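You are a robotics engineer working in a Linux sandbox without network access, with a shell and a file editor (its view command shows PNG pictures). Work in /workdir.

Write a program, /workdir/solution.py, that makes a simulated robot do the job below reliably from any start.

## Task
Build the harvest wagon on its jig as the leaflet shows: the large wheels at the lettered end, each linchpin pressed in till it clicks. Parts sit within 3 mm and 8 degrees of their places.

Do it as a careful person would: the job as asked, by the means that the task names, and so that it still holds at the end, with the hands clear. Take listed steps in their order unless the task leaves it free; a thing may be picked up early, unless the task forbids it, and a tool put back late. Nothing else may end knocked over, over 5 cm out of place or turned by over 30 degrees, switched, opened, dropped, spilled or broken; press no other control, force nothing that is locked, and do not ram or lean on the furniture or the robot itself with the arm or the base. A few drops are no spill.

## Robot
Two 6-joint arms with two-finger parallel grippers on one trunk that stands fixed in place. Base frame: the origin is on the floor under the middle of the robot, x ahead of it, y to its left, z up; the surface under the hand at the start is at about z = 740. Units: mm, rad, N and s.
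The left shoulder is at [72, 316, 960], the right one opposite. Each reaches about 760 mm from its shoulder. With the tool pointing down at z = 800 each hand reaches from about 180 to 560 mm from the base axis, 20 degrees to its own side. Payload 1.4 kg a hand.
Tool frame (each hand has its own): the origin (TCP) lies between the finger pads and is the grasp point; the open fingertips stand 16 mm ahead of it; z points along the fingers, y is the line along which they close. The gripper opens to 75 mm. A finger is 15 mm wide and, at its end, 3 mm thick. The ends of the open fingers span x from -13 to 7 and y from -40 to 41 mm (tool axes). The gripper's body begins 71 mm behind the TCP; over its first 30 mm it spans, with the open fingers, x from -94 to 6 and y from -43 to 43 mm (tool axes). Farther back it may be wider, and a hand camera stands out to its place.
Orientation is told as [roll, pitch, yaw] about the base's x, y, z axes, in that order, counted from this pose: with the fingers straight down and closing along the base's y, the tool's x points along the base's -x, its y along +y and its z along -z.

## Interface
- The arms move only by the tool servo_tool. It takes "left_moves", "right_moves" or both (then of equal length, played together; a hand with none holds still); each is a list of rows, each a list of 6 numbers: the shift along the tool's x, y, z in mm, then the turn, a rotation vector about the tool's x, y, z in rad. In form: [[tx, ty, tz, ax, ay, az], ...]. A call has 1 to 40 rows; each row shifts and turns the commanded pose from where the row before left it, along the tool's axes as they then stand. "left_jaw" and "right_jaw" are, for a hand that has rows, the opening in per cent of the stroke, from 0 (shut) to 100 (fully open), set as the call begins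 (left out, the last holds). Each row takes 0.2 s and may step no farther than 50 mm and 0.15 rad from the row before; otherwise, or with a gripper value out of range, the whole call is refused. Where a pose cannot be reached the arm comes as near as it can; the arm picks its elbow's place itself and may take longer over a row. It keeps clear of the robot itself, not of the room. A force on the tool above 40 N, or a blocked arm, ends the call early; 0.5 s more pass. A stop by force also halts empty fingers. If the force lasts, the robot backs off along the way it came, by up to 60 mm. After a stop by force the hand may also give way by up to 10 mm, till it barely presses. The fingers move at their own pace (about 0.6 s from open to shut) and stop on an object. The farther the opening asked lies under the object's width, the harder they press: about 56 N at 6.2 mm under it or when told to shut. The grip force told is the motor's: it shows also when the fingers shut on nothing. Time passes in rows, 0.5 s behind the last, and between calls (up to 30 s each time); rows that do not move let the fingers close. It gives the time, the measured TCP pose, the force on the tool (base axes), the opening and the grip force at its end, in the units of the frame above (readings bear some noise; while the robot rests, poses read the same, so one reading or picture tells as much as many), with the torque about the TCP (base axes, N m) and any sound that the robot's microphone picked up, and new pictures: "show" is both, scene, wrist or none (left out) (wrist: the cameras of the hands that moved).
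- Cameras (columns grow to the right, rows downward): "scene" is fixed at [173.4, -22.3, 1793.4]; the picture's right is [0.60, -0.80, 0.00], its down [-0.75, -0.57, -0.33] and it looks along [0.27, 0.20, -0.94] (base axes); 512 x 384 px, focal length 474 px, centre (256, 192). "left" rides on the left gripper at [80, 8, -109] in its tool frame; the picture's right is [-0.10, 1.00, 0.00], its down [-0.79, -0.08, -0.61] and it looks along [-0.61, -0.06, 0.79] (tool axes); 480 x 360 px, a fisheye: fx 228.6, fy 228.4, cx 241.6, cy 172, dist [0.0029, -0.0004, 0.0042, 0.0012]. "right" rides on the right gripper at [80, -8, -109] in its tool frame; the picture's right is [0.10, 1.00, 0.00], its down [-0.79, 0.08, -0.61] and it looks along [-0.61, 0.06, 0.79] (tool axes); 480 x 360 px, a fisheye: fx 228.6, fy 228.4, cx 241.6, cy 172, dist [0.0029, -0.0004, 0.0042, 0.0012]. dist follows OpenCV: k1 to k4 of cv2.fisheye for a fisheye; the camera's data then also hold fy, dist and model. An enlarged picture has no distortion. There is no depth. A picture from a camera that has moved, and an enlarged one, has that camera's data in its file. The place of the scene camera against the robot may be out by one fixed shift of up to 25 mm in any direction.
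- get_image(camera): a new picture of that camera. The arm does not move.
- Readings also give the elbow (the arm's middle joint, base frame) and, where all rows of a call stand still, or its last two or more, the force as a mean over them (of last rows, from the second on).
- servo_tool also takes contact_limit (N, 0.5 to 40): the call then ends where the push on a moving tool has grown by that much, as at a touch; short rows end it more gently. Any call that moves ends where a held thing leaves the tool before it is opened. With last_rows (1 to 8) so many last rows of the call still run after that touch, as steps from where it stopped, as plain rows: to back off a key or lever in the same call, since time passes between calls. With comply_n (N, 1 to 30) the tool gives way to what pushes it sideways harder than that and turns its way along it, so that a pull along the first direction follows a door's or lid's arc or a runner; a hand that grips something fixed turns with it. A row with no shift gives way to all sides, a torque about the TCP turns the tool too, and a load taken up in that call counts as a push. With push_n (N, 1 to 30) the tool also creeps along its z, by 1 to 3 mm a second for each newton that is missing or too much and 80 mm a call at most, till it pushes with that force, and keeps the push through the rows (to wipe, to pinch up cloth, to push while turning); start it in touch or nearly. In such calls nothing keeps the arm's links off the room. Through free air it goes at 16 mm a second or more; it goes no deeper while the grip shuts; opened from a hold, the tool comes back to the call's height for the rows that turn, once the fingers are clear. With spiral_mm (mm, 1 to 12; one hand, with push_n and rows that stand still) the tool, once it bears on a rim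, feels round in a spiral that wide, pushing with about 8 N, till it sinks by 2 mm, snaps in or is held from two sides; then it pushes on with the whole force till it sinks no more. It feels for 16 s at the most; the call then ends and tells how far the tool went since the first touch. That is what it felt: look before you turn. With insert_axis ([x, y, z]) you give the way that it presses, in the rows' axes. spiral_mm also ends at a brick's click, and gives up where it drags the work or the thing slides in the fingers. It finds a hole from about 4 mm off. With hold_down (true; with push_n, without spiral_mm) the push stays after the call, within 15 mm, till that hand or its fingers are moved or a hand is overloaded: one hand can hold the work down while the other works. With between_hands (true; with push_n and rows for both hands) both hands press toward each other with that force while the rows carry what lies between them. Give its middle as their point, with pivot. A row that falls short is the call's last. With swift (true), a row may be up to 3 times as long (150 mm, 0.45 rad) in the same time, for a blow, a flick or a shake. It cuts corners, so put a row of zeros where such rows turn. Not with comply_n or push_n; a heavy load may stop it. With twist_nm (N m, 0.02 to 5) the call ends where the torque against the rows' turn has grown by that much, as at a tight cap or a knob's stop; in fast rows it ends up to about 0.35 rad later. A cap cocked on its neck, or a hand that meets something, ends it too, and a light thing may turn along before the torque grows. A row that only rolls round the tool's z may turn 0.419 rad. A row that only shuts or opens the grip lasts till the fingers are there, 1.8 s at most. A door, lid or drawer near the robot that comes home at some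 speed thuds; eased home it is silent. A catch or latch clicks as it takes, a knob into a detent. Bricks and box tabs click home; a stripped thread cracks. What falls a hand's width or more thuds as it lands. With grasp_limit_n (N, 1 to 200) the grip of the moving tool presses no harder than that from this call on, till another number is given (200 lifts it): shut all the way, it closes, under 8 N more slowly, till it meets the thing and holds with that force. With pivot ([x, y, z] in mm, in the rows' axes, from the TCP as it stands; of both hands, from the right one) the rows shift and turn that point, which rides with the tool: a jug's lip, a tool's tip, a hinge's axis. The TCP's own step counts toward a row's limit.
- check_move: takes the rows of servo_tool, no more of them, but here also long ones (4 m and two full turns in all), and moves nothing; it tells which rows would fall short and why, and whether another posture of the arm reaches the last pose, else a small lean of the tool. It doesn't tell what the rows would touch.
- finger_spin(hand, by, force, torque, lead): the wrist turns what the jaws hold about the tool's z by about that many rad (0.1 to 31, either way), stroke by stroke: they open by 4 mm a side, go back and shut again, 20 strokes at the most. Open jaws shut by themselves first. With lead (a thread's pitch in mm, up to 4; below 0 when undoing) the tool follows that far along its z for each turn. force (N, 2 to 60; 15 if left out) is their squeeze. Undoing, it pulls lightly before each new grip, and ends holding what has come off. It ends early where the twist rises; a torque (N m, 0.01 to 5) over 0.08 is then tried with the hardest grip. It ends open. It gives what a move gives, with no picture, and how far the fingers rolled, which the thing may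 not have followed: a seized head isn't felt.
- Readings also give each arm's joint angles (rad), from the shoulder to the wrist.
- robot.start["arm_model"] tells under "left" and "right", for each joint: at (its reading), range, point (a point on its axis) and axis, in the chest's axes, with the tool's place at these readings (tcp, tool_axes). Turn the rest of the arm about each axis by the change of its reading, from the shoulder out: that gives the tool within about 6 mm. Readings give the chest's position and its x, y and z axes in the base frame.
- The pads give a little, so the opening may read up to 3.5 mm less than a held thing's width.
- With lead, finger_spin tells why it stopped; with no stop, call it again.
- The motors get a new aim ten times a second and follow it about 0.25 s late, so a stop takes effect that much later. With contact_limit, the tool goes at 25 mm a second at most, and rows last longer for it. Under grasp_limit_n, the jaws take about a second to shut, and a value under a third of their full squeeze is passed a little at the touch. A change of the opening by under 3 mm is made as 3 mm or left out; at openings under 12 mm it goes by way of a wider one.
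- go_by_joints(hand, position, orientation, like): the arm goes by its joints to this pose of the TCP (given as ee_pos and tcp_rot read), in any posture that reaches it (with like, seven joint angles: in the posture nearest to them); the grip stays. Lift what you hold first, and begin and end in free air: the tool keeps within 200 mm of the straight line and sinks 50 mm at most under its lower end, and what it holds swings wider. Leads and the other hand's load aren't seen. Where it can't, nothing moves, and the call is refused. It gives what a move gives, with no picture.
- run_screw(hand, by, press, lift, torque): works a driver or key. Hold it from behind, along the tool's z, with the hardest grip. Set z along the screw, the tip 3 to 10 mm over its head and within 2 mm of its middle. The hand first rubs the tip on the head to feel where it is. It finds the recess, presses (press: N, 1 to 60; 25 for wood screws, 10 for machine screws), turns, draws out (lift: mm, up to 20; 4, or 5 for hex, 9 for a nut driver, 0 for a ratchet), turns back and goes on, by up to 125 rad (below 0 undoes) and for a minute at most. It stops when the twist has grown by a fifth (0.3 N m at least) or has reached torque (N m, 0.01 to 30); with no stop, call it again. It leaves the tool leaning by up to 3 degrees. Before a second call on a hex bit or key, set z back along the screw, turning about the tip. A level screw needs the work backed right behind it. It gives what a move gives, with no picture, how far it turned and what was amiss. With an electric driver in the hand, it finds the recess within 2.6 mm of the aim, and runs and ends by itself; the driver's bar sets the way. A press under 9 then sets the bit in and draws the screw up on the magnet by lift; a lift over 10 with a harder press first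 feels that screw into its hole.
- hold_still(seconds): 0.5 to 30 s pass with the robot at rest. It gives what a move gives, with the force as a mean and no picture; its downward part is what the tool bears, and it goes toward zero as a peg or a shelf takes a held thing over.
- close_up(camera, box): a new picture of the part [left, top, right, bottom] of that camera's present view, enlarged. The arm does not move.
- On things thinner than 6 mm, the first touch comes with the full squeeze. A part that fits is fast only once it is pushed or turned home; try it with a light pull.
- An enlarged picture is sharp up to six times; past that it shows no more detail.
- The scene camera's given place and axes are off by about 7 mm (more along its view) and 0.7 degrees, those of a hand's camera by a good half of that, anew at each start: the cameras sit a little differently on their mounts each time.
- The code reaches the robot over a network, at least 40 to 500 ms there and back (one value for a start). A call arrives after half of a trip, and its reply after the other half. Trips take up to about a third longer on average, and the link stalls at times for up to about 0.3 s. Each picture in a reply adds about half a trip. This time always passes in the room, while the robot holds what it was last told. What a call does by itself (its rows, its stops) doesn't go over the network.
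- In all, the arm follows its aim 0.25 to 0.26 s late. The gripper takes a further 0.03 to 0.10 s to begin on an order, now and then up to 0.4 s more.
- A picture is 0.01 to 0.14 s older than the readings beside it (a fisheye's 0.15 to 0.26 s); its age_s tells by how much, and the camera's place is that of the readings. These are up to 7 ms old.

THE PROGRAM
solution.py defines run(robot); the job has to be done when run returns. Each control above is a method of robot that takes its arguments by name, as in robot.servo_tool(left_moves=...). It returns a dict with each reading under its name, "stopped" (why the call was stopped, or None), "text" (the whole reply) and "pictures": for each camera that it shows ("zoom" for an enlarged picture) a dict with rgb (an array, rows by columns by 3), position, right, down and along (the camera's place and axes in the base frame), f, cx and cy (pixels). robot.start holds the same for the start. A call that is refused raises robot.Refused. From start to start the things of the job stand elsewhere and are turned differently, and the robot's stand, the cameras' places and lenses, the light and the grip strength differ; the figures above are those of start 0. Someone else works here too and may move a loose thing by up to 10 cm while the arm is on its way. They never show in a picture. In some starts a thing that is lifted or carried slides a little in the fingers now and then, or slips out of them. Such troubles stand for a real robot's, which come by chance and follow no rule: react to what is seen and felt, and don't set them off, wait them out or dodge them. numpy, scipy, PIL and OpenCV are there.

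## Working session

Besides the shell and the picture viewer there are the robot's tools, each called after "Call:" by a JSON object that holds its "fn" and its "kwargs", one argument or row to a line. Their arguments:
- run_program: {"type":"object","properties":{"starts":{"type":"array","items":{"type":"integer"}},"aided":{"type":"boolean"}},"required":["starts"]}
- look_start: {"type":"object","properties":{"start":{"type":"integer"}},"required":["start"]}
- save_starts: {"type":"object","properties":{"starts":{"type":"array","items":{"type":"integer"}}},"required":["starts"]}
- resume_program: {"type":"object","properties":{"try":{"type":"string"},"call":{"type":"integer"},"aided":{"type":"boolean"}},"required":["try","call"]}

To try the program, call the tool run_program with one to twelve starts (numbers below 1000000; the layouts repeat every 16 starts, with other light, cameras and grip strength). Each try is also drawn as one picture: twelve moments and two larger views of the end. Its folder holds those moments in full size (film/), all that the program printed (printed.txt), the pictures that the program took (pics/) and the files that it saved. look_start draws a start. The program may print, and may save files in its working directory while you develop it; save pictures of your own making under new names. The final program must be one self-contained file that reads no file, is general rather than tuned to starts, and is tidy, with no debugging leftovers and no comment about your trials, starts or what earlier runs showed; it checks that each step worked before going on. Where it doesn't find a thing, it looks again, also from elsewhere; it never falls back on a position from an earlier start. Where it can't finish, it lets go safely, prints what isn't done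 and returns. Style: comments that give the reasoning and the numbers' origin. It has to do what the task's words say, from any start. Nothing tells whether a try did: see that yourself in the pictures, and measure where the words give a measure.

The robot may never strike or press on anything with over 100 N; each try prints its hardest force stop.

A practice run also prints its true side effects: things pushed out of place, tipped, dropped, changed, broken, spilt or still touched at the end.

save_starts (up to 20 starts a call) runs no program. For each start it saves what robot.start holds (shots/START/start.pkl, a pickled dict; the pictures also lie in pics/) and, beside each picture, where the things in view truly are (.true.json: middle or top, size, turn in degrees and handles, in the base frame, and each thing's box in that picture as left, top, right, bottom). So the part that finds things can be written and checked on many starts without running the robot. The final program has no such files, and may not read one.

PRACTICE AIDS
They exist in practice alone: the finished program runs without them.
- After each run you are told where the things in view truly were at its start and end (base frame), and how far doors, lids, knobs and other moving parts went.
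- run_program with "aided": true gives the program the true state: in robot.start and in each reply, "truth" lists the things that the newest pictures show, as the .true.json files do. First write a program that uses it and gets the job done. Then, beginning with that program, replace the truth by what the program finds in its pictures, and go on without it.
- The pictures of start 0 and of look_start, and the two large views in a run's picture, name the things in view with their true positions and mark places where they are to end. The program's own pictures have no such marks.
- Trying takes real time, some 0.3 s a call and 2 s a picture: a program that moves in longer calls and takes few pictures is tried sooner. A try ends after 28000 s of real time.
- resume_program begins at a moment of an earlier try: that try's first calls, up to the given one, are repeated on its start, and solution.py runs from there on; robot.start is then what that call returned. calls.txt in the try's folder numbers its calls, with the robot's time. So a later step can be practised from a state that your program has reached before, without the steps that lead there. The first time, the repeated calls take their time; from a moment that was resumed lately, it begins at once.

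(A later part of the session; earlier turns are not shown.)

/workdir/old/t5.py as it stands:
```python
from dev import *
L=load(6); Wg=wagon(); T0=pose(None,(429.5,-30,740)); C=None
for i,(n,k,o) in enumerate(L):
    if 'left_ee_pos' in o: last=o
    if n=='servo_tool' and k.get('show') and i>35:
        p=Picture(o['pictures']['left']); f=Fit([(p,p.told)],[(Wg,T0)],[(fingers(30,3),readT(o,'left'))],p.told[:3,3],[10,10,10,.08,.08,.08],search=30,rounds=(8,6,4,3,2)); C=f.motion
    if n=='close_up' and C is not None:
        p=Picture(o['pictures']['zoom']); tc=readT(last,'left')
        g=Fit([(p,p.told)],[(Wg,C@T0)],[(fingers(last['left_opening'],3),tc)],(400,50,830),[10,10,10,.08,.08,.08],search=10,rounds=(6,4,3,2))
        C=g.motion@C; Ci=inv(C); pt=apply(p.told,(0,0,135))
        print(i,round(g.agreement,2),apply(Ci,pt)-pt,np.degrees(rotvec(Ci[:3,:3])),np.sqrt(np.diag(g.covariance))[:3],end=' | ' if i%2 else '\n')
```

```bash
cd /workdir/src; cat cell.py plan.py
```

```text
# ---------------------------------------------------------------------------------------- what is on the table

NEEDED = {RACK: 2, BLOCK: 1, LARGE: 2, SMALL: 2, SIDE: 2, PUMPKIN: 1, PIN: 4}
RESTING = np.array([8, 8, 1.5, 0.02, 0.02, 0.15])   # how far a thing that rests on something may be off its guess
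CABINET = Shape([box((-100, 160), (-600, 600), (0, 960))])   # what the arms stand on


class Thing:
    def __init__(self, kind, T):
        self.kind, self.pose, self.mounted = kind, T, False

    @property
    def body(self):
        return self.kind.shape, self.pose

    @property
    def centre(self):
        return apply(self.pose, self.kind.shape.centre)


class TopView:
    """A picture laid flat on the plane `height` above the table and sorted by colour, against the table's green."""
    CELL = 2.5
    GRID = np.stack(np.meshgrid(np.arange(160, 1000, CELL), np.arange(-650, 750, CELL), indexing='ij'), -1)

    def __init__(self, picture, height):
        points = np.insert(self.GRID, 2, TABLE + height, 2)
        pixels = picture.project(points.reshape(-1, 3)).reshape(self.GRID.shape)
        seen = picture.inside(pixels)
        F = features(picture.sample(pixels))
        green = seen & (F[..., 2] / 0.9 - F[..., 1] / 1.8 > 0.1) & (F[..., 1] < 0.05)
        light, warm, yellow = np.moveaxis(F - (np.median(F[green], 0) if green.any() else features(RGB[0])), -1, 0)
        # The bounds lie between the materials' values in features().
        self.table = seen & (np.abs(warm) < 0.13) & (light > -0.3)
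        self.red = seen & (warm > 1.1) & (yellow < 0.1)
        self.orange = seen & (warm > 0.9) & (yellow > 0.3)
        self.wood = seen & (warm > 0.25) & (warm < 1.0) & (yellow > -0.03) & (light > -0.2)
        self.white = seen & (warm > 0.1) & (warm < 0.5) & (yellow < 0) & (light > 0.05)
        # Black things are told from shadows by being darker than all round them, within a wheel's width.
        around = cv2.morphologyEx(light, cv2.MORPH_CLOSE, np.ones((9, 9), np.uint8))
        self.black = seen & (around - light > 0.16) & (light < -0.12) & (warm < 0.8)

    def blobs(self, mask, least, most):
        """The points of each patch of that area (mm²), the largest first."""
        _, labels, stats, _ = cv2.connectedComponentsWithStats(mask.astype(np.uint8))
        area = stats[:, cv2.CC_STAT_AREA] * self.CELL ** 2
        return [self.GRID[labels == i] for i in np.argsort(-area) if i and least < area[i] < most]

    def slabs(self, mask, size, most):
        """Poses on the table of the oblongs of this size that the mask fills best and the table borders."""
        image = mask.astype(np.float32) - self.table
        k = np.arange(-48, 49) * self.CELL
        offsets = np.stack(np.meshgrid(k, k, indexing='ij'), -1)
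        scores, yaws = [], np.arange(0, 180, 6)
        for yaw in yaws:
            outside = (np.abs(offsets @ turn(Z, yaw)[:2, :2]) - np.array(size) / 2).max(-1)
            inner, border = outside < 0, (outside > 2) & (outside < 12)
            scores.append(cv2.filter2D(image, -1, (inner / inner.sum() - border / border.sum()).astype(np.float32)))
        best, score, found = np.argmax(scores, 0), np.max(scores, 0), []
        while len(found) < most and score.max() > 0.8:   # of a possible 2
            i = np.unravel_index(score.argmax(), score.shape)
            found.append(shift((*self.GRID[i], TABLE)) @ turn(Z, yaws[best[i]]))
            score[np.linalg.norm(self.GRID - self.GRID[i], axis=-1) < 70] = 0
        return found


class Cell:
    """The wagon, the things round it and the two hands, in a world frame that the wagon fixes."""

    def __init__(self, robot):
        self.robot, self.things, self.sightings = robot, [], []
        self.base = np.eye(4)   # the robot's base frame in the world
        self.wagon, self.leaflet = None, []
        self.hands = [Hand(self, 'left'), Hand(self, 'right')]

    def read(self, reply):
        for hand in self.hands:
            hand.read(reply)
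            hand.carry()

    def other(self, hand):
        return self.hands[hand is self.hands[0]]

    def all_of(self, kind):
        return [thing for thing in self.things if thing.kind is kind]

    def missing(self):
        return [kind for kind, number in NEEDED.items() if len(self.all_of(kind)) < number]

    def bodies(self, *without):
        return ([thing.body for thing in self.things if thing not in without]
                + [(WAGON, self.wagon)] * (self.wagon is not None and WAGON not in without))

    def scenery(self, *without):
        """All that may hide an edge or lie behind it."""
        return self.bodies(*without) + [body for hand in self.hands for body in hand.bodies()] + self.leaflet

    def surroundings(self):
        """What the arms keep away from, besides the job's own things.

        The table ends about 370 mm left of the wagon and a wall follows. To the right of the job's things lies
        other work: it is low near the robot, and a leaflet stands farther back. Fingertips may brush the table.
        """
        y = self.wagon[1, 3]
        right = min([y - 330] + [thing.centre[1] - 60 for thing in self.things]) - 90
        room_ = Shape([box((0, 1500), (-1500, 1500), (0, TABLE - 2)), box((-500, 1500), (y + 480, 1500), (0, 2000)),
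                       box((180, 1500), (-1500, right), (0, TABLE + 90)), box((560, 1500), (-1500, right), (0, 1100))])
        return [(room_, np.eye(4)), (CABINET, self.base)] + self.leaflet

    # ---- calibration

    def sight_wagon(self, pictures, spread, search):
        """Fits the wagon to pictures of one camera and corrects that camera's pose in them. None if it isn't seen."""
        centre = apply(self.wagon, 50 * Z)
        fit = Fit(pictures, [(WAGON, self.wagon)], self.scenery(WAGON), centre, spread, search=search,
                  rounds=(8, 6, 4, 3, 1.5) if search > 10 else (4, 2.5, 1.5))
        if fit.agreement < 0.55 or fit.count < 80:
            return None
        for picture in pictures:
            picture.camera = inv(fit.motion) @ picture.camera
        return fit

    def calibrate(self):
        """Least squares for the base's pose and the arms' errors, from all the camera poses that the wagon gave."""
        centre = apply(self.wagon, 50 * Z)
        usual = np.r_[np.zeros(6), USUAL_ERRORS, USUAL_ERRORS]
        spread = np.r_[30, 30, 8, 0.004, 0.008, 0.06, ERROR_SPREAD, ERROR_SPREAD]
        # Backlash and bending that the model lacks leave about 0.8 mm and 0.2 degrees.
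        slack = np.diag([0.8 ** 2] * 3 + [0.0035 ** 2] * 3)
        for _ in range(3):
            x = np.concatenate([twist_of(self.base, centre)] + [hand.errors for hand in self.hands])
            normal, pull = np.diag(spread ** -2), (usual - x) / spread ** 2
            for hand, q, camera, covariance in self.sightings:
                T, arm = hand.tool_at(q), hand.jacobian(q + hand.bend(q), apply(inv(self.base), centre))
                tilt = np.c_[np.cross(T[:3, :3].T, centre - apply(T, PINCH * Z)), T[:3, :3].T].T
                own = np.c_[arm, arm * hand.levers(q), tilt]
                J = np.hstack([np.eye(6)] + [own * (hand is other) for other in self.hands])
                weighted = J.T @ np.linalg.inv(covariance + slack)
                normal += weighted @ J
                pull += weighted @ twist_of(camera @ inv(T @ hand.mount), centre)
            x += np.linalg.solve(normal, pull)
            self.base = motion(x[:6], centre)
            for hand, errors in zip(self.hands, np.split(x[6:], 2)):
                hand.errors = errors

    # ---- finding things

    def find_wagon(self, picture):
        view = TopView(picture, BED_TOP)
        best = None
        for slab, yaw in itertools.product(view.slabs(view.red, (190, 90), 2), (0, 180)):
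            T = slab @ turn(Z, yaw)
            fit = Fit([picture], [(WAGON, T)], self.scenery(), T[:3, 3], (20, 20, 5, 0.02, 0.02, 0.1), search=20)
            if fit.agreement > 0.5 and fit.count > (best[0] if best else 50):
                best = fit.count, fit.motion @ T
        if best:
            T = best[1]
            self.wagon = shift((*T[:2, 3], TABLE)) @ turn(Z, np.degrees(np.arctan2(T[1, 0], T[0, 0])))

    def best_of(self, kind, guesses, pictures, search, without=()):
        """The guess that fits best after fitting, with its fit; None if no guess is borne out."""
        others, picture, ranked = self.scenery(*without), pictures[-1], []
        for T in guesses:
            scale = picture.scale(T[:3, 3])
            line = Outline(picture, [(kind.shape, T)], others, np.clip(kind.shape.radius * scale / 10, 1.5, 6))
            if len(line.points) > 8:
                ranked.append((line.best_shift(max(search * scale, 2))[1] if len(guesses) > 3 else 1, len(ranked), T))
        best = None
        for _, _, T in sorted(ranked, reverse=True)[:3]:
            spread = RESTING * (1, 1, 1, 1, 1, 2 if len(guesses) > 3 else 1)
            fit = Fit(pictures, [(kind.shape, T)], others, apply(T, kind.shape.centre), spread, search=search,
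                      rounds=(6, 4, 3, 1.5))
            if fit.agreement > 0.55 and fit.count >= 15 and (not best or fit.agreement > best[1].agreement):
                best = fit.motion @ T, fit
        return best

    def adopt(self, kind, guesses, pictures, search):
        """Adds a thing of this kind if one is missing and the pictures show one near a guess."""
        found = kind in self.missing() and self.best_of(kind, guesses, pictures, search)
        if found:
            thing = Thing(kind, found[0])
            apart = [length(thing.centre - known.centre) for known in self.all_of(kind)]
            if self.near_job(thing.centre) and min(apart, default=np.inf) > 9 + 0.5 * kind.shape.radius:
                self.things.append(thing)
                return thing

    def survey(self, eye, wide):
        """Seeks whatever is missing. Colours suggest the places; a model's fit to an enlargement decides."""
        origin = wide.camera[:3, 3]
        if {RACK, BLOCK} & set(self.missing()):
            view = TopView(wide, 16)
            for kind, size in ((RACK, (200, 100)), (BLOCK, (170, 40))):
                for T in view.slabs(view.wood | view.white if kind is RACK else view.wood, size, NEEDED[kind] + 2):
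                    self.adopt(kind, [T], [wide], 10)
        for rack in self.all_of(RACK):
            self.fill_rack(rack, eye)
        if PUMPKIN in self.missing():
            view = TopView(wide, 21)
            for blob in view.blobs(view.orange, 1000, 6000):
                T = shift((*blob.mean(0), TABLE))
                self.adopt(PUMPKIN, [T @ turn(Z, a) for a in (0, 15, 30)], [eye.zoom(T[:3, 3] + 25 * Z, 130)], 10)
        if PIN in self.missing():
            view = TopView(wide, 6)
            for blob in view.blobs(view.black, 50, 600):
                at = np.r_[blob.mean(0), TABLE + 5.5]
                behind = cast(self.scenery(*self.all_of(BLOCK)), origin, unit(at - origin)[None])[1][0]
                if PIN in self.missing() and behind == MATERIAL['table'] and self.near_job(at):
                    guesses = [shift(at) @ turn(Z, yaw) @ turn(Y, -90) @ shift(-7.5 * Z) for yaw in range(0, 360, 30)]
                    guesses += [T for block in self.all_of(BLOCK) for T in block.pose @ BLOCK_HOLES
                                if length(np.cross(apply(T, 7.5 * Z) - origin, unit(at - origin))) < 12]
                    self.adopt(PIN, guesses, [eye.zoom(at, 60)], 6)

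    def near_job(self, point):
        """The kit is laid out round the wagon; dark spots elsewhere belong to the floor, the robot or other work."""
        x, y, _ = point - self.wagon[:3, 3]
        return -250 < x < 300 and -480 < y < 380

    def fill_rack(self, rack, eye):
        """Looks for wheels and a stake side in a rack, whichever way round it stands."""
        if {LARGE, SMALL, SIDE} & set(self.missing()) and eye.sees(rack.centre):
            inside = [thing.kind for thing in self.things if length(thing.centre - rack.centre) < 90]
            absent = [kind for kind in (SIDE, LARGE, SMALL) if kind not in inside and kind in self.missing()]
            pictures = [eye.zoom(rack.centre + 20 * Z, 270)] if absent else []
            for kind in absent:
                self.adopt(kind, [rack.pose @ turn(Z, yaw) @ rack_places(mirror)[kind]
                                  for yaw in (0, 180) for mirror in (1, -1)], pictures, 3)

    def find_leaflet(self, picture):
        """The white patch beyond the wagon's tongue. It leans back by about 30 degrees, so a prism on that patch,
        leaning by 20, holds it."""
        view = TopView(picture, 0)
        x, y = np.moveaxis(view.GRID - self.wagon[:2, 3], -1, 0)
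        for blob in view.blobs(view.white & (x > 155) & (x < 420) & (np.abs(y) < 330), 5000, np.inf)[:1]:
            corners = blob[ConvexHull(blob).vertices]
            prism = Solid([(x + 0.35 * z, y, TABLE + z) for x, y in corners for z in (0, 300)])
            self.leaflet = [(Shape([prism]), np.eye(4))]


# ---------------------------------------------------------------------------------------------------- planning

MARGIN = 18.0     # kept on long ways, where the arm trails and is known to a few millimetres only
STAND_OFF = 45.0  # a hand comes in and backs out by this much along its fingers
LIFT = 40.0
GAZE = unit((-0.29, 0, 0.96))   # from the camera, in the tool's axes: near the picture's middle, clear of the fingers


def strain(hand, T):
    """How awkward each of a stack of tool poses is for the arm; infinite where it can't take them."""
    spare = room(hand.joints_for(T))
    return np.where(spare > 0.06, 0.1 / np.maximum(spare, 0.06) + 1.5 * (1 + T[..., 2, 2]), np.inf)


def cheapest(cost, most):
    """The indices of the finite costs, in rising order."""
    order = np.argsort(cost, axis=None)[:most]
    return [np.unravel_index(i, cost.shape) for i in order if np.isfinite(cost.flat[i])]


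def attitudes(most_lean):
    """Tool orientations all round, the fingers leaning up to that many degrees from straight down."""
    leans = [rot(np.radians((a, b, 0))) for a, b in itertools.product(range(-90, 91, 15), repeat=2)
             if np.hypot(a, b) <= most_lean]
    return np.array([pose(R @ rot(Z * np.radians(yaw)) @ DOWN) for R in leans for yaw in range(0, 360, 20)])


def parking(hand):
    """A tool pose out to the hand's own side, away from the other's work."""
    y = hand.cell.wagon[1, 3]
    return pose(DOWN, (250, np.clip(y + 370, 300, 520) if hand.side == 'left' else min(y - 420, -300), 1010))


def backed(T):
    return T @ shift(-STAND_OFF * Z)


def lifted(T):
    return shift(LIFT * Z) @ T


class Space:
    """What one hand has to keep clear of. The other arm is taken as it stands, or with the tool pose given."""

    def __init__(self, hand, other_at=None, without=None):
        cell, other = hand.cell, hand.cell.other(hand)
        self.hand = hand
        self.bodies = (cell.bodies(hand.held, without) + cell.surroundings()
                       + other.bodies(None if other_at is None else other.joints_for(other_at)))

    def clearance(self, q, opening, loaded=False):
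        balls = self.hand.balls(q, opening)
        if loaded and self.hand.held:
            balls = np.vstack([balls, carried(self.hand.tool_at(q) @ self.hand.grip, self.hand.held.kind.balls)])
        return gap(balls, self.bodies)

    def allows(self, poses, opening, margin=2.0):
        """Whether the hand can go straight through these poses. The first is the tightest and is tried first."""
        way = poses[:1]
        for T in poses[1:]:
            way += between(way[-1], T, 14, 0.2)
        joints = (self.hand.joints_for(T) for T in way)
        return all(room(q) > 0.02 and self.clearance(q, opening) > margin for q in joints)

    def route(self, goal, opening):
        """Joint readings that lead to `goal` by straight ways in joint space, round all that is in the way."""
        hand = self.hand
        ends = [hand.q, goal]
        tips = [hand.tool_at(q) for q in ends]
        tight = [self.clearance(q, opening, True) for q in ends]

        @functools.cache
        def passable(i, j):
            a, b = nodes[i], nodes[j]
            for q in np.linspace(a, b, int(np.abs(b - a) @ (500, 500, 450, 250, 180, 100) / 25) + 3)[1:]:
                # An end may lie nearer to something than the margin; from there the way has to draw off.
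                at = hand.tool_at(q)[:3, 3]
                need = min([MARGIN] + [c - 2 + length(at - T[:3, 3]) / 8 for c, T in zip(tight, tips)])
                if self.clearance(q, opening, True) < need:
                    return False
            return True

        random = np.random.default_rng(0)
        vias = [hand.joints_for(shift(way) @ T) for T in tips
                for way in (50 * Z, 110 * Z, 170 * Z, -60 * T[:3, 2], 100 * Z - 70 * X)]
        vias += [ends[0] + (goal - ends[0]) * random.random() + random.normal((0, -0.3, 0, 0, 0, 0), 0.35)
                 for _ in range(50)]
        nodes = ends + [q for q in vias if room(q) > 0]
        far = cdist(*2 * [np.array(nodes) * (1, 1, 1, 0.5, 0.5, 0.3)]) + 0.15
        inner = range(2, len(nodes))
        ways = [(0, *via, 1) for n in range(3) for via in itertools.permutations(inner, n)]
        for way in sorted(ways, key=lambda way: far[way[:-1], way[1:]].sum()):
            if all(passable(*leg) for leg in zip(way, way[1:])):
                return [nodes[i] for i in way[1:]]
        raise Trouble(f'the {hand.side} arm finds no free way')


def viewpoints(hand, target, distances, margin):
    """Tool poses from which the hand's camera looks at `target`, the easiest first."""
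    space = Space(hand)
    poses = np.concatenate([shift(target) @ attitudes(45) @ shift(-hand.mount[:3, 3] - d * GAZE) for d in distances])
    cost = strain(hand, poses)
    return (poses[i] for i in cheapest(cost, 600) if space.allows([poses[i]], 75, margin))


class Place:
    """Where a part is to end, in the world: it goes in along `way` and is `depth` mm in when it is home."""

    def __init__(self, name, kind, T, way, depth):
        self.name, self.kind, self.pose, self.way, self.depth = name, kind, T, way, depth
        self.thing = None

    def short_of(self, T, mm):
        return shift(-mm * self.way) @ T

    def lane(self, T):
        """From the tool's pose at home back to the mouth, to where the hand arrives."""
        mouth = self.short_of(T, self.depth + 5)
        return [T, mouth, shift(25 * Z) @ mouth]


class Plan:
    """The ways to bring a part to its place: straight from where it lies, or passed from hand to hand.

    A lying pin has to be turned upright, and one arm may reach a part while only the other reaches its place.
    """
    HANDOVER = 1.5   # what one counts for, on the scale of strain()

    def __init__(self, cell, thing, place):
        self.cell, self.thing, self.place, self.kind = cell, thing, place, place.kind
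        grasps = self.kind.grasps
        self.tools = np.array([grasp.tool for grasp in grasps])
        self.spaces = {hand: Space(hand, parking(cell.other(hand)), thing) for hand in cell.hands}
        own = np.array([grasp.cost for grasp in grasps])
        self.finish = {hand: own + [self.placing(hand, grasp.tool, grasp.release)[0] for grasp in grasps]
                       for hand in cell.hands}
        # Two hands can hold a part at once if they take it far enough apart, or round a wide part.
        points, widths = (np.array([getattr(grasp, key) for grasp in grasps]) for key in ('point', 'width'))
        step = own[:, None] + np.where((cdist(points, points) > 15) | (widths > 30) | (widths > 30)[:, None],
                                       self.HANDOVER, np.inf)
        self.onward = dict(self.finish)   # the cost of all that follows on a grasp
        for _ in range(2):
            self.onward = {hand: np.minimum(self.finish[hand], (step + self.onward[cell.other(hand)]).min(1))
                           for hand in cell.hands}

    def placing(self, hand, tool, opening):
        """The cost and the tool's pose at home, for a tool that has this pose in the part's frame."""
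        poses = self.place.pose @ self.kind.alike @ tool
        cost = np.maximum(strain(hand, poses), strain(hand, self.place.short_of(poses, self.place.depth)))
        space = self.spaces[hand]
        for i in cheapest(cost, 96):
            if space.allows([poses[i], backed(poses[i])], opening) and space.allows(self.place.lane(poses[i]), opening):
                return cost[i], poses[i]
        return np.inf, None

    def picking(self):
        """The hand, the grasp and the tool's pose in the thing's frame."""
        tools, hands = self.kind.alike[:, None] @ self.tools, self.cell.hands
        cost = np.array([strain(hand, self.thing.pose @ tools) + self.onward[hand] for hand in hands])
        for h, i, g in cheapest(cost, 3000):
            T, grasp, space = self.thing.pose @ tools[i, g], self.kind.grasps[g], self.spaces[hands[h]]
            if space.allows([T, backed(T)], grasp.opening) and space.allows([T, lifted(T)], grasp.opening):
                return hands[h], grasp, tools[i, g]
        raise Trouble(f'the {self.kind.name} cannot be brought to its place')

    def meeting(self, giver):
        """The giver's pose, and the taker's grasp and pose in the thing's frame, for passing the thing on."""
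        taker = self.cell.other(giver)
        tools = self.kind.alike[::2 if self.kind.round else 1, None] @ self.tools
        relative = giver.grip @ tools
        giving = gripper(np.eye(4), giver.grasp.release)

        @functools.cache
        def fits(i, g):
            """The fingers pass each other, coming and going, and the taker's camera sees what it is to take."""
            T, balls = relative[i, g], gripper_balls(self.kind.grasps[g].opening)
            eye = apply(T, taker.mount[:3, 3])
            sight = apply(T, PINCH * Z) - eye
            return (all(gap(carried(M, balls), giving) > 3 for mm in (0, 10, 25, STAND_OFF)
                        for M in (T @ shift(-mm * Z), shift(mm * Z) @ T))
                    and cast(giving, eye, unit(sight)[None], floor=-1e4)[0][0] > length(sight) + 10)

        x = self.cell.wagon[0, 3]
        for spot in ((max(x - 130, 370), 0, 880), (max(x - 130, 370), 0, 940), (max(x - 60, 420), 0, 980)):
            poses = shift(spot) @ attitudes(75) @ shift(-PINCH * Z)
            poses = poses[np.isfinite(strain(giver, poses))]
            cost = (strain(giver, poses)[:, None, None] + strain(taker, poses[:, None, None] @ relative)
                    + self.onward[taker])
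            for i, g in cheapest(cost.min(0), 2000):
                for k, in cheapest(cost[:, i, g], 12) if fits(i, g) else ():
                    if self.can_meet(giver, poses[k], poses[k] @ relative[i, g], self.kind.grasps[g].opening):
                        return poses[k], self.kind.grasps[g], tools[i, g]
        raise Trouble(f'the hands find no way to pass the {self.kind.name}')

    def can_meet(self, giver, G, T, opening):
        taker = self.cell.other(giver)
        # The robot guards its hands against each other by its readings, so they have to be apart there as well.
        as_read = [forward(hand.side, hand.joints_for(P)) for hand, P in ((giver, G), (taker, T))]
        balls, giving = gripper_balls(opening), gripper(as_read[0], giver.grasp.release)
        if any(gap(carried(M, balls), giving) < 3 for mm in (0, 10, 25)
               for M in (as_read[1] @ shift(-mm * Z), shift(mm * as_read[0][:3, 2]) @ as_read[1])):
            return False
        return (Space(taker, G, self.thing).allows([T, backed(T)], opening)
                and Space(giver, T).allows([G, backed(G)], giver.grasp.release)
                and Space(giver, parking(taker)).clearance(giver.joints_for(G), giver.opening, True) > MARGIN)
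```

```bash
cd /workdir/src; cat job.py; cd ..; cat devtail.py e_job.py build.py lg.sh lay.py t3.py t3.sh
```

```text
# ----------------------------------------------------------------------------------------------------- the job

def places(wagon):
    """The leaflet's steps, in order."""
    steps, sides = [], (('left', 1), ('right', -1))
    for kind, end in ((LARGE, 'rear'), (SMALL, 'front')):
        x, z = AXLES[kind.name]
        steps += [(f'{end} {side} wheel', kind, shift((x, s * WHEEL_HOME, z)) @ ON_AXLE, -s * Y,
                   AXLE_END + HUB - WHEEL_HOME) for side, s in sides]
        steps += [(f'{end} {side} linchpin', PIN, shift((x, s * PIN_HOLE, z + AXLE_RADIUS)), -Z, 13) for side, s in sides]
    steps.append(('pumpkin', PUMPKIN, shift(BED_TOP * Z), -Z, 14.5))
    steps += [(f'{side} stake side', SIDE, shift((0, s * SOCKETS[1], BED_TOP - 13.4)), -Z, 13.4) for side, s in sides]
    return [Place(name, kind, wagon @ T, wagon[:3, :3] @ way, depth) for name, kind, T, way, depth in steps]


class Job(Cell):

    # ---- getting about

    def travel(self, hand, T, opening=None):
        hand.correct(inv(hand.trim))
        hand.follow(Space(hand).route(hand.joints_for(T), max(hand.opening, opening or 0)), opening)

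    def park(self, hand):
        if length(hand.tool[:3, 3] - parking(hand)[:3, 3]) > 30:
            self.travel(hand, parking(hand))

    # ---- getting ready

    def prepare(self):
        scene = Picture(self.robot.start['pictures']['scene'])
        self.find_wagon(scene)
        if self.wagon is None:
            raise Trouble('the wagon was not found')
        self.find_leaflet(scene)
        for hand in self.hands:
            self.park(self.other(hand))
            self.measure(hand)
        scene.camera = self.base @ scene.told
        self.sight_wagon([scene], (15, 15, 15, 0.012, 0.012, 0.012), 25)
        self.scene_camera = scene.camera
        self.find_leaflet(scene)
        self.search()

    def measure(self, hand):
        """Looks at the wagon from postures as unlike as may be, since the joints' readings are some degrees off."""
        centre, visited, tips = apply(self.wagon, 50 * Z), [], []
        for _ in range(8):
            choice = np.array(list(itertools.islice(viewpoints(hand, centre, (340, 410, 480), 29), 150)))
            weights = (2, 2, 2, 1, 1, 0.5)
            novelty = cdist(hand.joints_for(choice) * weights, np.reshape(visited, (-1, 6)) * weights).min(1, initial=9)
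            self.travel(hand, choice[novelty.argmax()], 75)
            hand.shake(size=0.6)
            visited.append(hand.q)
            wide = hand.eye().wide()
            if not self.sight_wagon([wide], (20, 20, 20, 0.05, 0.05, 0.05), 25 if len(tips) > 1 else 60):
                continue
            zoom = Eye(self.robot, hand.side, wide.camera).zoom(centre, 280)
            fit = self.sight_wagon([wide, zoom], (10, 10, 10, 0.03, 0.03, 0.03), 0)
            if fit:
                self.sightings.append((hand, hand.q, wide.camera, fit.covariance))
                tips.append(hand.view_fingertips())
                done = len(tips) >= 4 and hand.place_camera(tips)
                self.calibrate()
                self.survey(Eye(self.robot, hand.side, wide.camera), wide)
                if done:
                    return
        raise Trouble(f'the {hand.side} arm could not be calibrated')

    def search(self):
        if self.missing():
            eye = Eye(self.robot, 'scene', self.scene_camera)
            self.survey(eye, eye.wide())

    # ---- looking closely

    def look_at(self, hand, thing, search):
        """Refits a thing that the hand is about to take, and tells how far it was off. The hand's error is in that."""
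        picture = hand.eye().zoom(thing.centre, 2 * (thing.kind.shape.radius + search) + 10)
        fit = Fit([picture], [thing.body], self.scenery(thing), thing.centre, (6, 6, 3, 0.03, 0.03, 0.1), search=search,
                  rounds=(8, 5, 3, 1.5))
        if fit.agreement < 0.45:
            raise Trouble(f'the {thing.kind.name} is not where it was')
        thing.pose = fit.motion @ thing.pose

    def check_grip(self, hand, pictures):
        """Fits the held thing. The pads fix it along their closing line; it can slide and turn between them."""
        thing = hand.held
        fit = Fit(pictures, [thing.body], self.scenery(thing), apply(thing.pose, hand.point),
                  (2, 0.4, 2, 0.02, 0.1, 0.02), hand.tool[:3, :3], search=3, rounds=(8, 5, 3, 1.5))
        if fit.expected < 30:
            return
        if fit.agreement < 0.4:
            raise Trouble(f'the {thing.kind.name} is not seen in the fingers')
        hand.grip = inv(hand.tool) @ fit.motion @ thing.pose
        hand.carry()
        say('   grip', apply(hand.grip, hand.point), np.degrees(rotvec((hand.grip @ hand.nominal)[:3, :3])))  #D

    def look_in(self, hand, spot, search):
        """One view of both the wagon and the held part, so that the camera's own errors cancel."""
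        eye, thing = hand.eye(), hand.held
        pictures = [eye.wide(), eye.zoom((spot + thing.centre) / 2, 2 * thing.kind.shape.radius + 40)]
        fit = Fit(pictures, [(WAGON, self.wagon)], self.scenery(WAGON), spot, (4, 4, 4, 0.02, 0.02, 0.02), search=search,
                  rounds=(8, 5, 3, 1.5))
        if fit.agreement < 0.5:
            raise Trouble('the wagon is not seen well enough')
        hand.correct(inv(fit.motion))
        for picture in pictures:
            picture.camera = hand.tool @ hand.mount
        self.check_grip(hand, pictures[1:])

    # ---- taking and passing on

    def close_on(self, hand, thing, grasp, tool):
        hand.settle(thing.pose @ tool, 1.3, 0.6)
        say('   at', twist_of(inv(thing.pose @ tool) @ hand.tool, PINCH * Z))  #D
        hand.jaws(0)
        say('   opening', hand.opening, grasp.width)  #D
        if not grasp.width - 4 < hand.opening < grasp.width + 2:
            raise Trouble(f'the fingers missed the {thing.kind.name}')
        hand.hold(thing, grasp, tool)

    def pick(self, plan):
        thing = plan.thing
        hand, grasp, tool = plan.picking()
        say('pick', thing.kind.name, thing.centre, hand.side, 'lean', np.degrees(np.arccos(-(thing.pose @ tool)[2, 2])).round(), grasp.point, grasp.width)  #D
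        self.park(self.other(hand))
        self.travel(hand, backed(thing.pose @ tool), grasp.opening)
        hand.shake()
        self.look_at(hand, thing, 10)
        hand.settle(thing.pose @ tool @ shift(-15 * Z))
        self.look_at(hand, thing, 3)
        self.close_on(hand, thing, grasp, tool)
        hand.glide(lifted(hand.tool))
        self.check_grip(hand, [hand.eye().zoom(thing.centre, 2 * thing.kind.shape.radius + 20)])
        return hand

    def hand_over(self, plan, giver):
        thing, taker = plan.thing, self.other(giver)
        G, grasp, tool = plan.meeting(giver)
        say('hand over', G[:3, 3], 'leans', [np.degrees(np.arccos(-T[2, 2])).round() for T in (G, G @ giver.grip @ tool)], grasp.point, grasp.width)  #D
        self.park(taker)
        self.travel(giver, G)
        giver.shake()
        self.check_grip(giver, [giver.eye().zoom(thing.centre, 2 * thing.kind.shape.radius + 20)])
        self.travel(taker, backed(thing.pose @ tool), grasp.opening)
        taker.shake()
        for mm, search in ((STAND_OFF, 12), (22, 4), (8, 2)):
            if mm < STAND_OFF:
                taker.settle(thing.pose @ tool @ shift(-mm * Z))
            picture = taker.eye().zoom(thing.centre, 2 * (thing.kind.shape.radius + search) + 10)
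            fit = Fit([picture], [thing.body], self.scenery(thing), thing.centre, (4, 4, 4, 0.02, 0.02, 0.02),
                      search=search, rounds=(8, 5, 3, 1.5))
            if fit.agreement < 0.5:
                raise Trouble(f'the {taker.side} hand does not see the {thing.kind.name}')
            taker.correct(inv(fit.motion))
        self.close_on(taker, thing, grasp, tool)
        giver.held = None
        giver.jaws(giver.grasp.release)
        giver.glide(backed(giver.tool))
        self.park(giver)
        self.check_grip(taker, [taker.eye().zoom(thing.centre, 2 * thing.kind.shape.radius + 20)])
        return taker

    # ---- putting in place

    def insert(self, plan, hand, T):
        place, thing = plan.place, plan.thing
        home = T @ hand.grip
        spot = apply(place.short_of(home, place.depth), thing.kind.nose(home, place.way))
        say('insert', place.name, hand.side, 'lean', np.degrees(np.arccos(-T[2, 2])).round(), 'q', hand.joints_for(T))  #D

        def tool(short):
            return place.short_of(home, short) @ inv(hand.grip)

        def miss():
            nose = thing.kind.nose(home, place.way)
            v = apply(thing.pose, nose) - apply(home, nose)
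            tilt = np.degrees(rotvec((thing.pose @ inv(home))[:3, :3]))  #D
            say('   miss', v - (v @ place.way) * place.way, 'short', round(-v @ place.way, 2), 'tilt', tilt, 'force', hand.force)  #D
            return length(np.cross(v, place.way)), -v @ place.way

        self.travel(hand, place.lane(T)[-1])
        hand.shake()
        self.look_in(hand, spot, 8)
        hand.settle(tool(place.depth + 4))
        for attempt in range(4):
            self.look_in(hand, spot, 2)
            miss()
            hand.creep(tool(place.depth - 10), 0.6)
            self.look_in(hand, spot, 3)
            off, short = miss()
            if short < place.depth - 3 and off < 2:
                break
            say('   NOT IN')  #D
            hand.glide(tool(place.depth + 6), step=4)
            hand.settle(tool(place.depth + 4))
        else:
            raise Trouble(f'the {place.name} does not go in')
        hand.creep(tool(0), 2)
        miss()
        for force in (4, 8) if thing.kind is not PIN else (5, 10, 15, 20, 25, 30):
            reply = hand.press(apply(hand.tool, PINCH * Z), force * place.way)
            miss()
            if 'click' in reply['text']:
                break
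        hand.relax()
        self.look_in(hand, spot, 2)
        miss()
        hand.jaws(hand.grasp.release)
        hand.held, thing.mounted, place.thing = None, True, thing
        hand.glide(backed(hand.tool))
        self.look_at(hand, thing, 3)
        miss()
        thing.pose = home

    def fit_part(self, place):
        thing = min((t for t in self.all_of(place.kind) if not t.mounted), key=lambda t: length(t.centre - place.pose[:3, 3]))
        plan = Plan(self, thing, place)
        hand = self.pick(plan)
        for _ in range(4):
            cost, T = plan.placing(hand, inv(hand.grip), hand.grasp.release)
            if cost + hand.grasp.cost <= plan.onward[hand][place.kind.grasps.index(hand.grasp)] + 0.5:
                break
            hand = self.hand_over(plan, hand)
        self.insert(plan, hand, T)


# ================================================================= development only
import pickle, time, traceback, os, sys
np.set_printoptions(precision=2, suppress=True, linewidth=170)
DEV = dict(n=0, log=[], fits=0, t0=time.time(), clock=0, quiet=False)
DEVF = open('dev.txt', 'w') if __name__ != 'dev' else sys.stdout
def say(*a):
    print(f"[{DEV['n']} {DEV['clock']:.0f}s]", *a, file=DEVF, flush=True)
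class Rec:
    def __init__(s, robot):
        s.r = robot; s.start = robot.start; s.Refused = robot.Refused
    def __getattr__(s, n):
        f = getattr(s.r, n)
        def g(**k):
            DEV['n'] += 1
            try:
                o = f(**k)
            except s.Refused as e:
                DEV['log'].append((n, k, str(e))); raise
            small = dict(o); small['pictures'] = {c: {a: b for a, b in p.items() if a != 'rgb'} for c, p in o.get('pictures', {}).items()}
            DEV['log'].append((n, k, small)); DEV['clock'] = o.get('clock', DEV['clock'])
            odd = [l for l in o.get('text', '').split('\n') if not l.startswith(('clock', 'left_', 'right_', 'chest', 'left joints', 'right joints'))]
            if n == 'servo_tool' and (odd or o.get('stopped')): say('TEXT', odd, o.get('stopped'))
            for c, p in o.get('pictures', {}).items(): p['call'] = DEV['n']
            return o
        return g
_pinit = Picture.__init__
def _pi(self, data, camera=None):
    _pinit(self, data, camera); self.call = data.get('call', 0); DEV.setdefault('pics', {})[self.call] = self
Picture.__init__ = _pi
_finit = Fit.__init__
def _name(shape):
    for k, v in globals().items():
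        if v is shape or (isinstance(v, Kind) and v.shape is shape): return k
    return 'TIPS'
def _fi(self, pictures, bodies, others, centre, *a, **k):
    _finit(self, pictures, bodies, others, centre, *a, **k)
    tw = twist_of(self.motion, centre); who = sys._getframe(1).f_code.co_name
    sd = np.sqrt(np.diag(self.covariance))
    if who not in ('best_of', 'find_wagon', 'review') or DEV.get('all'):
        say(f'  fit {_name(bodies[0][0])} {who} pics {[p.call for p in pictures]} agree {self.agreement:.2f} n {self.count}/{self.expected} move', tw[:3], np.degrees(tw[3:]), 'sd', sd[:3])
    for line in getattr(self, 'lines', []):
        if hasattr(line, 'home'):
            DEV.setdefault('marks', []).append((line.picture.call, _name(bodies[0][0]), who, self.agreement,
                line.picture.project(apply(self.motion, line.home)).astype(np.float32), line.found.astype(np.float32), line.normal.astype(np.float16), line.sure.astype(np.float16)))
Fit.__init__ = _fi
def dump(job):
    return dict(wagon=job.wagon, base=job.base, scene=getattr(job, 'scene_camera', None), leaflet=[b[0][0].corners for b in job.leaflet],
        things=[(t.kind.name, t.pose, t.mounted) for t in job.things], call=DEV['n'],
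        hands=[dict(errors=h.errors, seat=h.seat, trim=h.trim, q=h.q, aim=h.aim, lead=h.lead, opening=h.opening, grip=h.grip,
                    held=job.things.index(h.held) if h.held else None) for h in job.hands])
def snap(job, tag):
    DEV.setdefault('snaps', []).append((tag, dump(job)))
def dev_run(robot, main):
    job = Job(Rec(robot))
    try:
        main(job)
    except Exception:
        say(traceback.format_exc()); print('CRASH', traceback.format_exc().split('\n')[-2])
    snap(job, 'end')
    say('real', round(time.time() - DEV['t0']), 'cpu', round(time.process_time()), 'pictures', sum(len(l[2]['pictures']) for l in DEV['log'] if isinstance(l[2], dict)))
    DEV["cams"] = {k: p.camera for k, p in DEV.get("pics", {}).items()}
    pickle.dump({k: DEV.get(k) for k in ('log', 'marks', 'snaps', 'cams')}, open('log.pkl', 'wb'))
STEPS=range(11)
def main(job):
    job.prepare()
    for t in job.things: say(t.kind.name,apply(inv(job.base),t.centre))
    say('missing',[k.name for k in job.missing()])
    snap(job,'prep')
    PL=places(job.wagon)
    for k in STEPS:
        say('=====',PL[k].name); job.fit_part(PL[k]); snap(job,k)
def run(robot): dev_run(robot,main)
import sys,os,re
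src=''.join(open(f'/workdir/src/{f}.py').read() for f in 'kin vis parts hand cell plan job'.split())
if len(sys.argv)>1:
    src+=open('/workdir/devtail.py').read()+open(sys.argv[1]).read()
    for a in sys.argv[2:]: src+='\n'+a+'\n'
else:
    src=''.join(l for l in src.splitlines(True) if not l.rstrip().endswith('#D'))
compile(src,'solution.py','exec')
open('/workdir/solution.py','w').write(src); print(src.count('\n'),'lines')
# lg.sh RUN START FROM-PATTERN [exclude]
sed -n "/$3/,\$p" runs/$(printf %03d $1)_start$2/dev.txt | grep -v "^  File\|^    \|^$\|Traceback${4:+\\|$4}" | sed 's/  */ /g; s/\[ /[/g; s/ \]/]/g' | cut -c1-170
from dev import *
from truth import truth
LAY=pickle.load(open('/workdir/v/layouts.pkl','rb'))
class FakeRobot:
    Refused=RuntimeError
    def __init__(s,n): s.start=shot(n)
def layout(n,cls=None):
    c=(cls or Job)(FakeRobot(n)); T=truth(n); g=lambda k:[t for t in T if t['name']==k]
    w,th,lf=LAY[n]; off=np.zeros(3)
    mine=[t[1][:3,3] for t in th if t[0] in('large wheel','small wheel')]
    d=[min((np.array(t['centre'])-m for m in mine),key=length) for t in g('large wheel')+g('small wheel')]
    off=np.median([v for v in d if length(v)<40],0)*(1,1,0)
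    c.wagon=shift(w[:3,3]+off)
    c.leaflet=[(Shape([Solid([(x+.35*z+off[0],y+off[1],740+z) for x,y,_ in lf for z in (0,300)])]),np.eye(4))]
    for k,kind in (('large wheel',LARGE),('small wheel',SMALL)):
        for t in g(k): c.things.append(Thing(kind,shift((*t['centre'][:2],774.5 if kind is LARGE else 768.5))@turn(Z,t[TURN])@ON_AXLE))
    for t in g('stake side'):
        P=shift((*t['centre'][:2],743))@turn(Z,t[TURN]+90); c.things.append(Thing(SIDE,P))
        s=1 if t['centre'][1]>c.wagon[1,3] else -1
        c.things.append(Thing(RACK,P@shift((0,-30*s*np.sign(P[0,0]),-3))))
    for t in g('wagon pumpkin'): c.things.append(Thing(PUMPKIN,shift((*t['centre'][:2],740))))
    for t in g('linchpin'):
        if t['centre'][2]>750: c.things.append(Thing(PIN,shift((*t['centre'][:2],756))))
        else: c.things.append(Thing(PIN,shift((*t['centre'][:2],745.5))@turn(Z,t[TURN]+PINYAW)@turn(Y,90)@shift(-1*Z)))
    for name,P in th:
        if name=='pin block': c.things.append(Thing(BLOCK,shift(off)@P))
    return c
TURN='yaw_deg' if 'yaw_deg' in truth(6)[0] else 'yaw'; PINYAW=180
if __name__=='__main__':
    D=runlog(11,6)
    for name,P,m in D['snaps'][0][1]['things']:
        if name=='linchpin': print(P[:2,3],np.degrees(np.arctan2(P[1,2],P[0,2])))
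    print([(t['centre'],t[TURN]) for t in truth(6) if t['name']=='linchpin'])
    for n in range(16): c=layout(n); print(n,c.wagon[:2,3],{k.name:len(c.all_of(k)) for k in NEEDED if len(c.all_of(k))!=NEEDED[k]})
def setq(h,T): h.q=h.joints_for(T); h.carry()
def bname(c,b):
    for t in c.things:
        if t.kind.shape is b[0] and np.allclose(t.pose,b[1]): return t.kind.name
    if b[0] is WAGON: return 'wagon'
    if b[0] is CABINET: return 'cabinet'
    if c.leaflet and b[0] is c.leaflet[0][0]: return 'leaflet'
    return 'room' if len(b[0])==4 and b[0].radius>900 else 'arm'
def why(c,space,poses,opening):
    way=poses[:1]
    for T in poses[1:]: way+=between(way[-1],T,14,.2)
    h=space.hand; nf=2*len(FINGER_BALLS[1])
    for n,T in enumerate(way):
        q=h.joints_for(T)
        if room(q)<=.02: return f'joint{np.argmin(np.minimum(q-LOWEST,HIGHEST-q))+1}@{min(n,1)}'
        B=h.balls(q,opening)
        for b in space.bodies:
            for nm,part in (('finger',B[:nf]),('palm',B[nf:-11]),('link',B[-11:])):
                if gap(part,[b])<=2:
                    k=[i for i,s in enumerate(b[0]) if gap(part,[(Shape([s]),b[1])])<=2]
                    return f'{nm}-{bname(c,b)}{k[:1]}@{min(n,1)}'
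    return None
from lay import *
def lean_of(T): return round(np.degrees(np.arccos(-T[2,2])))
def gname(k,g): return f'w{g.width:.0f}c{g.cost:.1f}'
def setq(h,T): h.q=h.joints_for(T); h.carry()
for n in map(int,sys.argv[1:]):
    c=layout(n); t0=time.time(); out=[]
    for h in c.hands: setq(h,parking(h))
    for pl in places(c.wagon):
        free=[t for t in c.all_of(pl.kind) if not t.mounted]
        if not free: continue
        s=''.join(w[0] for w in pl.name.split())+':'
        try:
            th=min(free,key=lambda t:length(t.centre-pl.pose[:3,3])); P=Plan(c,th,pl); h,g,tool=P.picking(); T=th.pose@tool; setq(h,T); h.opening=g.width; h.hold(th,g); s+=f'{h.side[0].upper()}{lean_of(T)}w{g.width:.0f}'
            for k in range(4):
                cost,T=P.placing(h,inv(h.grip),h.grasp.release); gi=pl.kind.grasps.index(h.grasp)
                if cost+h.grasp.cost<=P.onward[h][gi]+.5: break
                G,g,tool=P.meeting(h); setq(h,G); o=c.other(h); setq(o,th.pose@tool); o.opening=g.width; o.hold(th,g); h.held=None; s+=f'>({lean_of(G)},{lean_of(o.tool)})'; setq(h,parking(h)); h=o
            if T is None: raise Trouble('loop')
            s+=f'={lean_of(T)}'; setq(h,T)
        except Trouble as e: s+='FAIL '+str(e)[:12]
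        for h in c.hands: h.held=None; setq(h,parking(h))
        th.pose=pl.pose; th.mounted=True; out.append(s)
    print(n,' '.join(out),round(time.time()-t0),flush=True)
(python3 t3.py 0 1 2 3 4 5 6 7 > v/o1.txt 2>&1 &  python3 t3.py 8 9 10 11 12 13 14 15 > v/o2.txt 2>&1; wait); cat v/o1.txt v/o2.txt
```

View /workdir/start0/pics/000_scene.png

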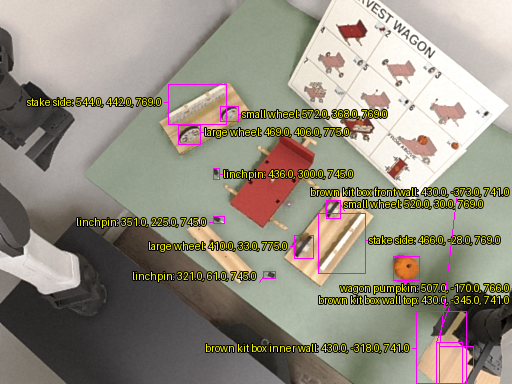

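```bash
cd /workdir; cat dev.py t5.py t6.py ov.py e_jig.py; ls runs/018_start* runs/019*; ls v | head -50
```

```text
import pickle,glob,sys,time,json,os
from mont import mont
for f in os.environ.get('MODS','kin vis parts hand cell plan job').split():
    if os.path.exists(f'/workdir/src/{f}.py'): exec(compile(open(f'/workdir/src/{f}.py').read(),f'/workdir/src/{f}.py','exec'))
np.set_printoptions(precision=2,suppress=True,linewidth=170)
def rundir(n): return glob.glob(f'/workdir/runs/{n:03d}_*')[0]
def load(n):
    d=rundir(n); L=pickle.load(open(d+'/log.pkl','rb'))
    return L
def shot(n): return pickle.load(open(f'/workdir/shots/{n}/start.pkl','rb'))
def draw(pic,bodies,others=(),k=1,im=None):
    if im is None: im=cv2.resize(pic.colour.astype(np.uint8)[:,:,::-1],None,fx=k,fy=k,interpolation=cv2.INTER_CUBIC).copy()
    l=Outline(pic,bodies,others,4.5/k)
    if len(l.points):
        l.match(l.pixels,2); r=np.abs(((l.found-l.pixels)*l.normal).sum(1))
        for (u,v),g in zip(l.pixels,(r<1.2)&(l.sure>.25)): cv2.circle(im,(int(((u+.5)*k-.5)*16),int(((v+.5)*k-.5)*16)),12,(255,80,0) if g else (255,0,255),-1,cv2.LINE_AA,4)
    return im
def runlog(r,s):
    d=glob.glob(f'/workdir/runs/{r:03d}_start{s}')[0]; D=pickle.load(open(d+'/log.pkl','rb'))
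    files=sorted((f for f in glob.glob(d+'/pics/*.png') if '/000_' not in f),key=lambda f:int(f.split('/')[-1].split('_')[0]))
    for l in D['log']:
        if isinstance(l[2],dict):
            for c,p in l[2]['pictures'].items(): p['file']=files.pop(0)
    D['dir']=d
    return D
def getpic(D,call,camera=None):
    p=dict(list(D['log'][call-1][2]['pictures'].values())[0]); p['rgb']=cv2.imread(p['file'])[:,:,::-1]
    return Picture(p,camera)
from lay import *
from collections import Counter
kind=globals()[sys.argv[1]]
for n in map(int,sys.argv[2:]):
    c=layout(n)
    for h in c.hands: setq(h,parking(h))
    for th in c.all_of(kind):
        tools=kind.alike[:,None]@np.array([g.tool for g in kind.grasps]); s=f'{n} {th.centre[:2].round()}'
        for h in c.hands:
            cost=strain(h,th.pose@tools); sp=Space(h,None,th); C=Counter()
            for i,g in cheapest(cost,300):
                T=th.pose@tools[i,g]; o=kind.grasps[g].opening
                C[why(c,sp,[T,backed(T)],o) or why(c,sp,[T,lifted(T)],o) or f'ok{kind.grasps[g].width:.0f}']+=1
            s+=f' {h.side[0].upper()} {dict(C.most_common(6))}'
        print(s)
from lay import *
from collections import Counter
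for a in sys.argv[1:]:
    n,k=map(int,a.split(':')); c=layout(n); PL=places(c.wagon)
    for h in c.hands: setq(h,parking(h))
    for pl in PL[:k+1]:
        free=[t for t in c.all_of(pl.kind) if not t.mounted]
        th=min(free,key=lambda t:length(t.centre-pl.pose[:3,3])) if free else None
        if pl is not PL[k] and th: th.pose=pl.pose; th.mounted=True
    kind=pl.kind; tools=kind.alike[:,None]@np.array([g.tool for g in kind.grasps]); print(n,pl.name,[(t.kind.name,(t.centre-c.wagon[:3,3])[:2].round().tolist()) for t in c.things if not t.mounted and length(t.centre-pl.pose[:3,3])<170])
    for h in c.hands:
        cost=strain(h,pl.pose@tools); sp=Space(h,None,th); C=Counter()
        for i,g in cheapest(cost,600):
            T=pl.pose@tools[i,g]; o=kind.grasps[g].release
            C[why(c,sp,[T,backed(T)],o) or why(c,sp,pl.lane(T),o) or f'ok{kind.grasps[g].width:.0f}']+=1
        print('  ',h.side,dict(C.most_common(12)),[x for x in C.items() if x[0].startswith('ok')])
"""ov.py RUN START cols scale calls... : pictures with the fits' marks"""
import sys,glob,pickle,cv2,numpy as np
from mont import mont
d=glob.glob(f'runs/{int(sys.argv[1]):03d}_start{sys.argv[2]}')[0]; D=pickle.load(open(d+'/log.pkl','rb'))
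files=sorted((f for f in glob.glob(d+'/pics/*.png') if '/000_' not in f),key=lambda f:int(f.split('/')[-1].split('_')[0]))
FILES={}
for i,l in enumerate(D['log']):
    if isinstance(l[2],dict):
        for c in l[2]['pictures']: FILES.setdefault(i+1,[]).append(files.pop(0))
FILES[0]=[d+'/pics/000_scene.png']
cols,k=int(sys.argv[3]),float(sys.argv[4]); ims=[]
for a in sys.argv[5:]:
    plain=a.endswith('p'); a=a.rstrip('p')
    for n in range(int(a.split('-')[0]),int(a.split('-')[-1])+1):
        for f in FILES.get(n,[]):
            im=cv2.resize(cv2.imread(f),None,fx=k,fy=k,interpolation=cv2.INTER_CUBIC if k>=1 else cv2.INTER_AREA)
            for call,name,who,ag,P,F,N,S in ([] if plain else D['marks'] or []):
                if call==n and (who!='best_of' or ag>.55):
                    r=np.abs(((F-P)*N).sum(1))
                    for (u,v),g in zip(P,(r<1.2)&(S>.25)): cv2.circle(im,(int(((u+.5)*k-.5)*16),int(((v+.5)*k-.5)*16)),12,(255,120,0) if g else (255,0,255),-1,cv2.LINE_AA,4)
            cv2.putText(im,str(n),(3,14),0,0.5,(0,255,255),1); ims.append(im)
mont(ims,'v/a.png',cols,1); print(len(ims))
def main(job):
    job.prepare()
    h=job.hands[0]; job.park(job.hands[1]); P=apply(job.wagon,(0,0,40)); space=Space(h)
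    poses=np.concatenate([shift(P)@attitudes(90)@shift(-h.mount[:3,3]-d*GAZE) for d in (220,260,300,340)])
    poses=poses[np.isfinite(strain(h,poses))]; cams=(poses@h.mount)[:,:3,3]-P; d=cams/np.linalg.norm(cams,axis=1)[:,None]
    for want in ((0,1,.1),(-1,0,.1),(-.7,.7,.1),(0,-1,.1)):
        for i in np.argsort(-d@unit(want))[:600]:
            if space.allows([poses[i]],75,22):
                try: job.travel(h,poses[i])
                except Trouble as e: continue
                h.shake(size=.6); say('view',d[i]); e=h.eye(); w=e.wide(); job.sight_wagon([w],(10,10,10,.03,.03,.03),15); Eye(job.robot,'left',w.camera).zoom(P,190); break
def run(robot): dev_run(robot,main)
runs/018_start0:
calls.txt
dev.txt
film
film.png
log.pkl
pics
printed.txt
solution.py

runs/018_start9:
calls.txt
dev.txt
film
film.png
log.pkl
pics
printed.txt
solution.py

runs/019_start0:
calls.txt
dev.txt
film
film.png
log.pkl
pics
printed.txt
solution.py
V.pkl
a.png
b.png
c.png
layouts.pkl
o1.txt
o2.txt
wag.pkl
```

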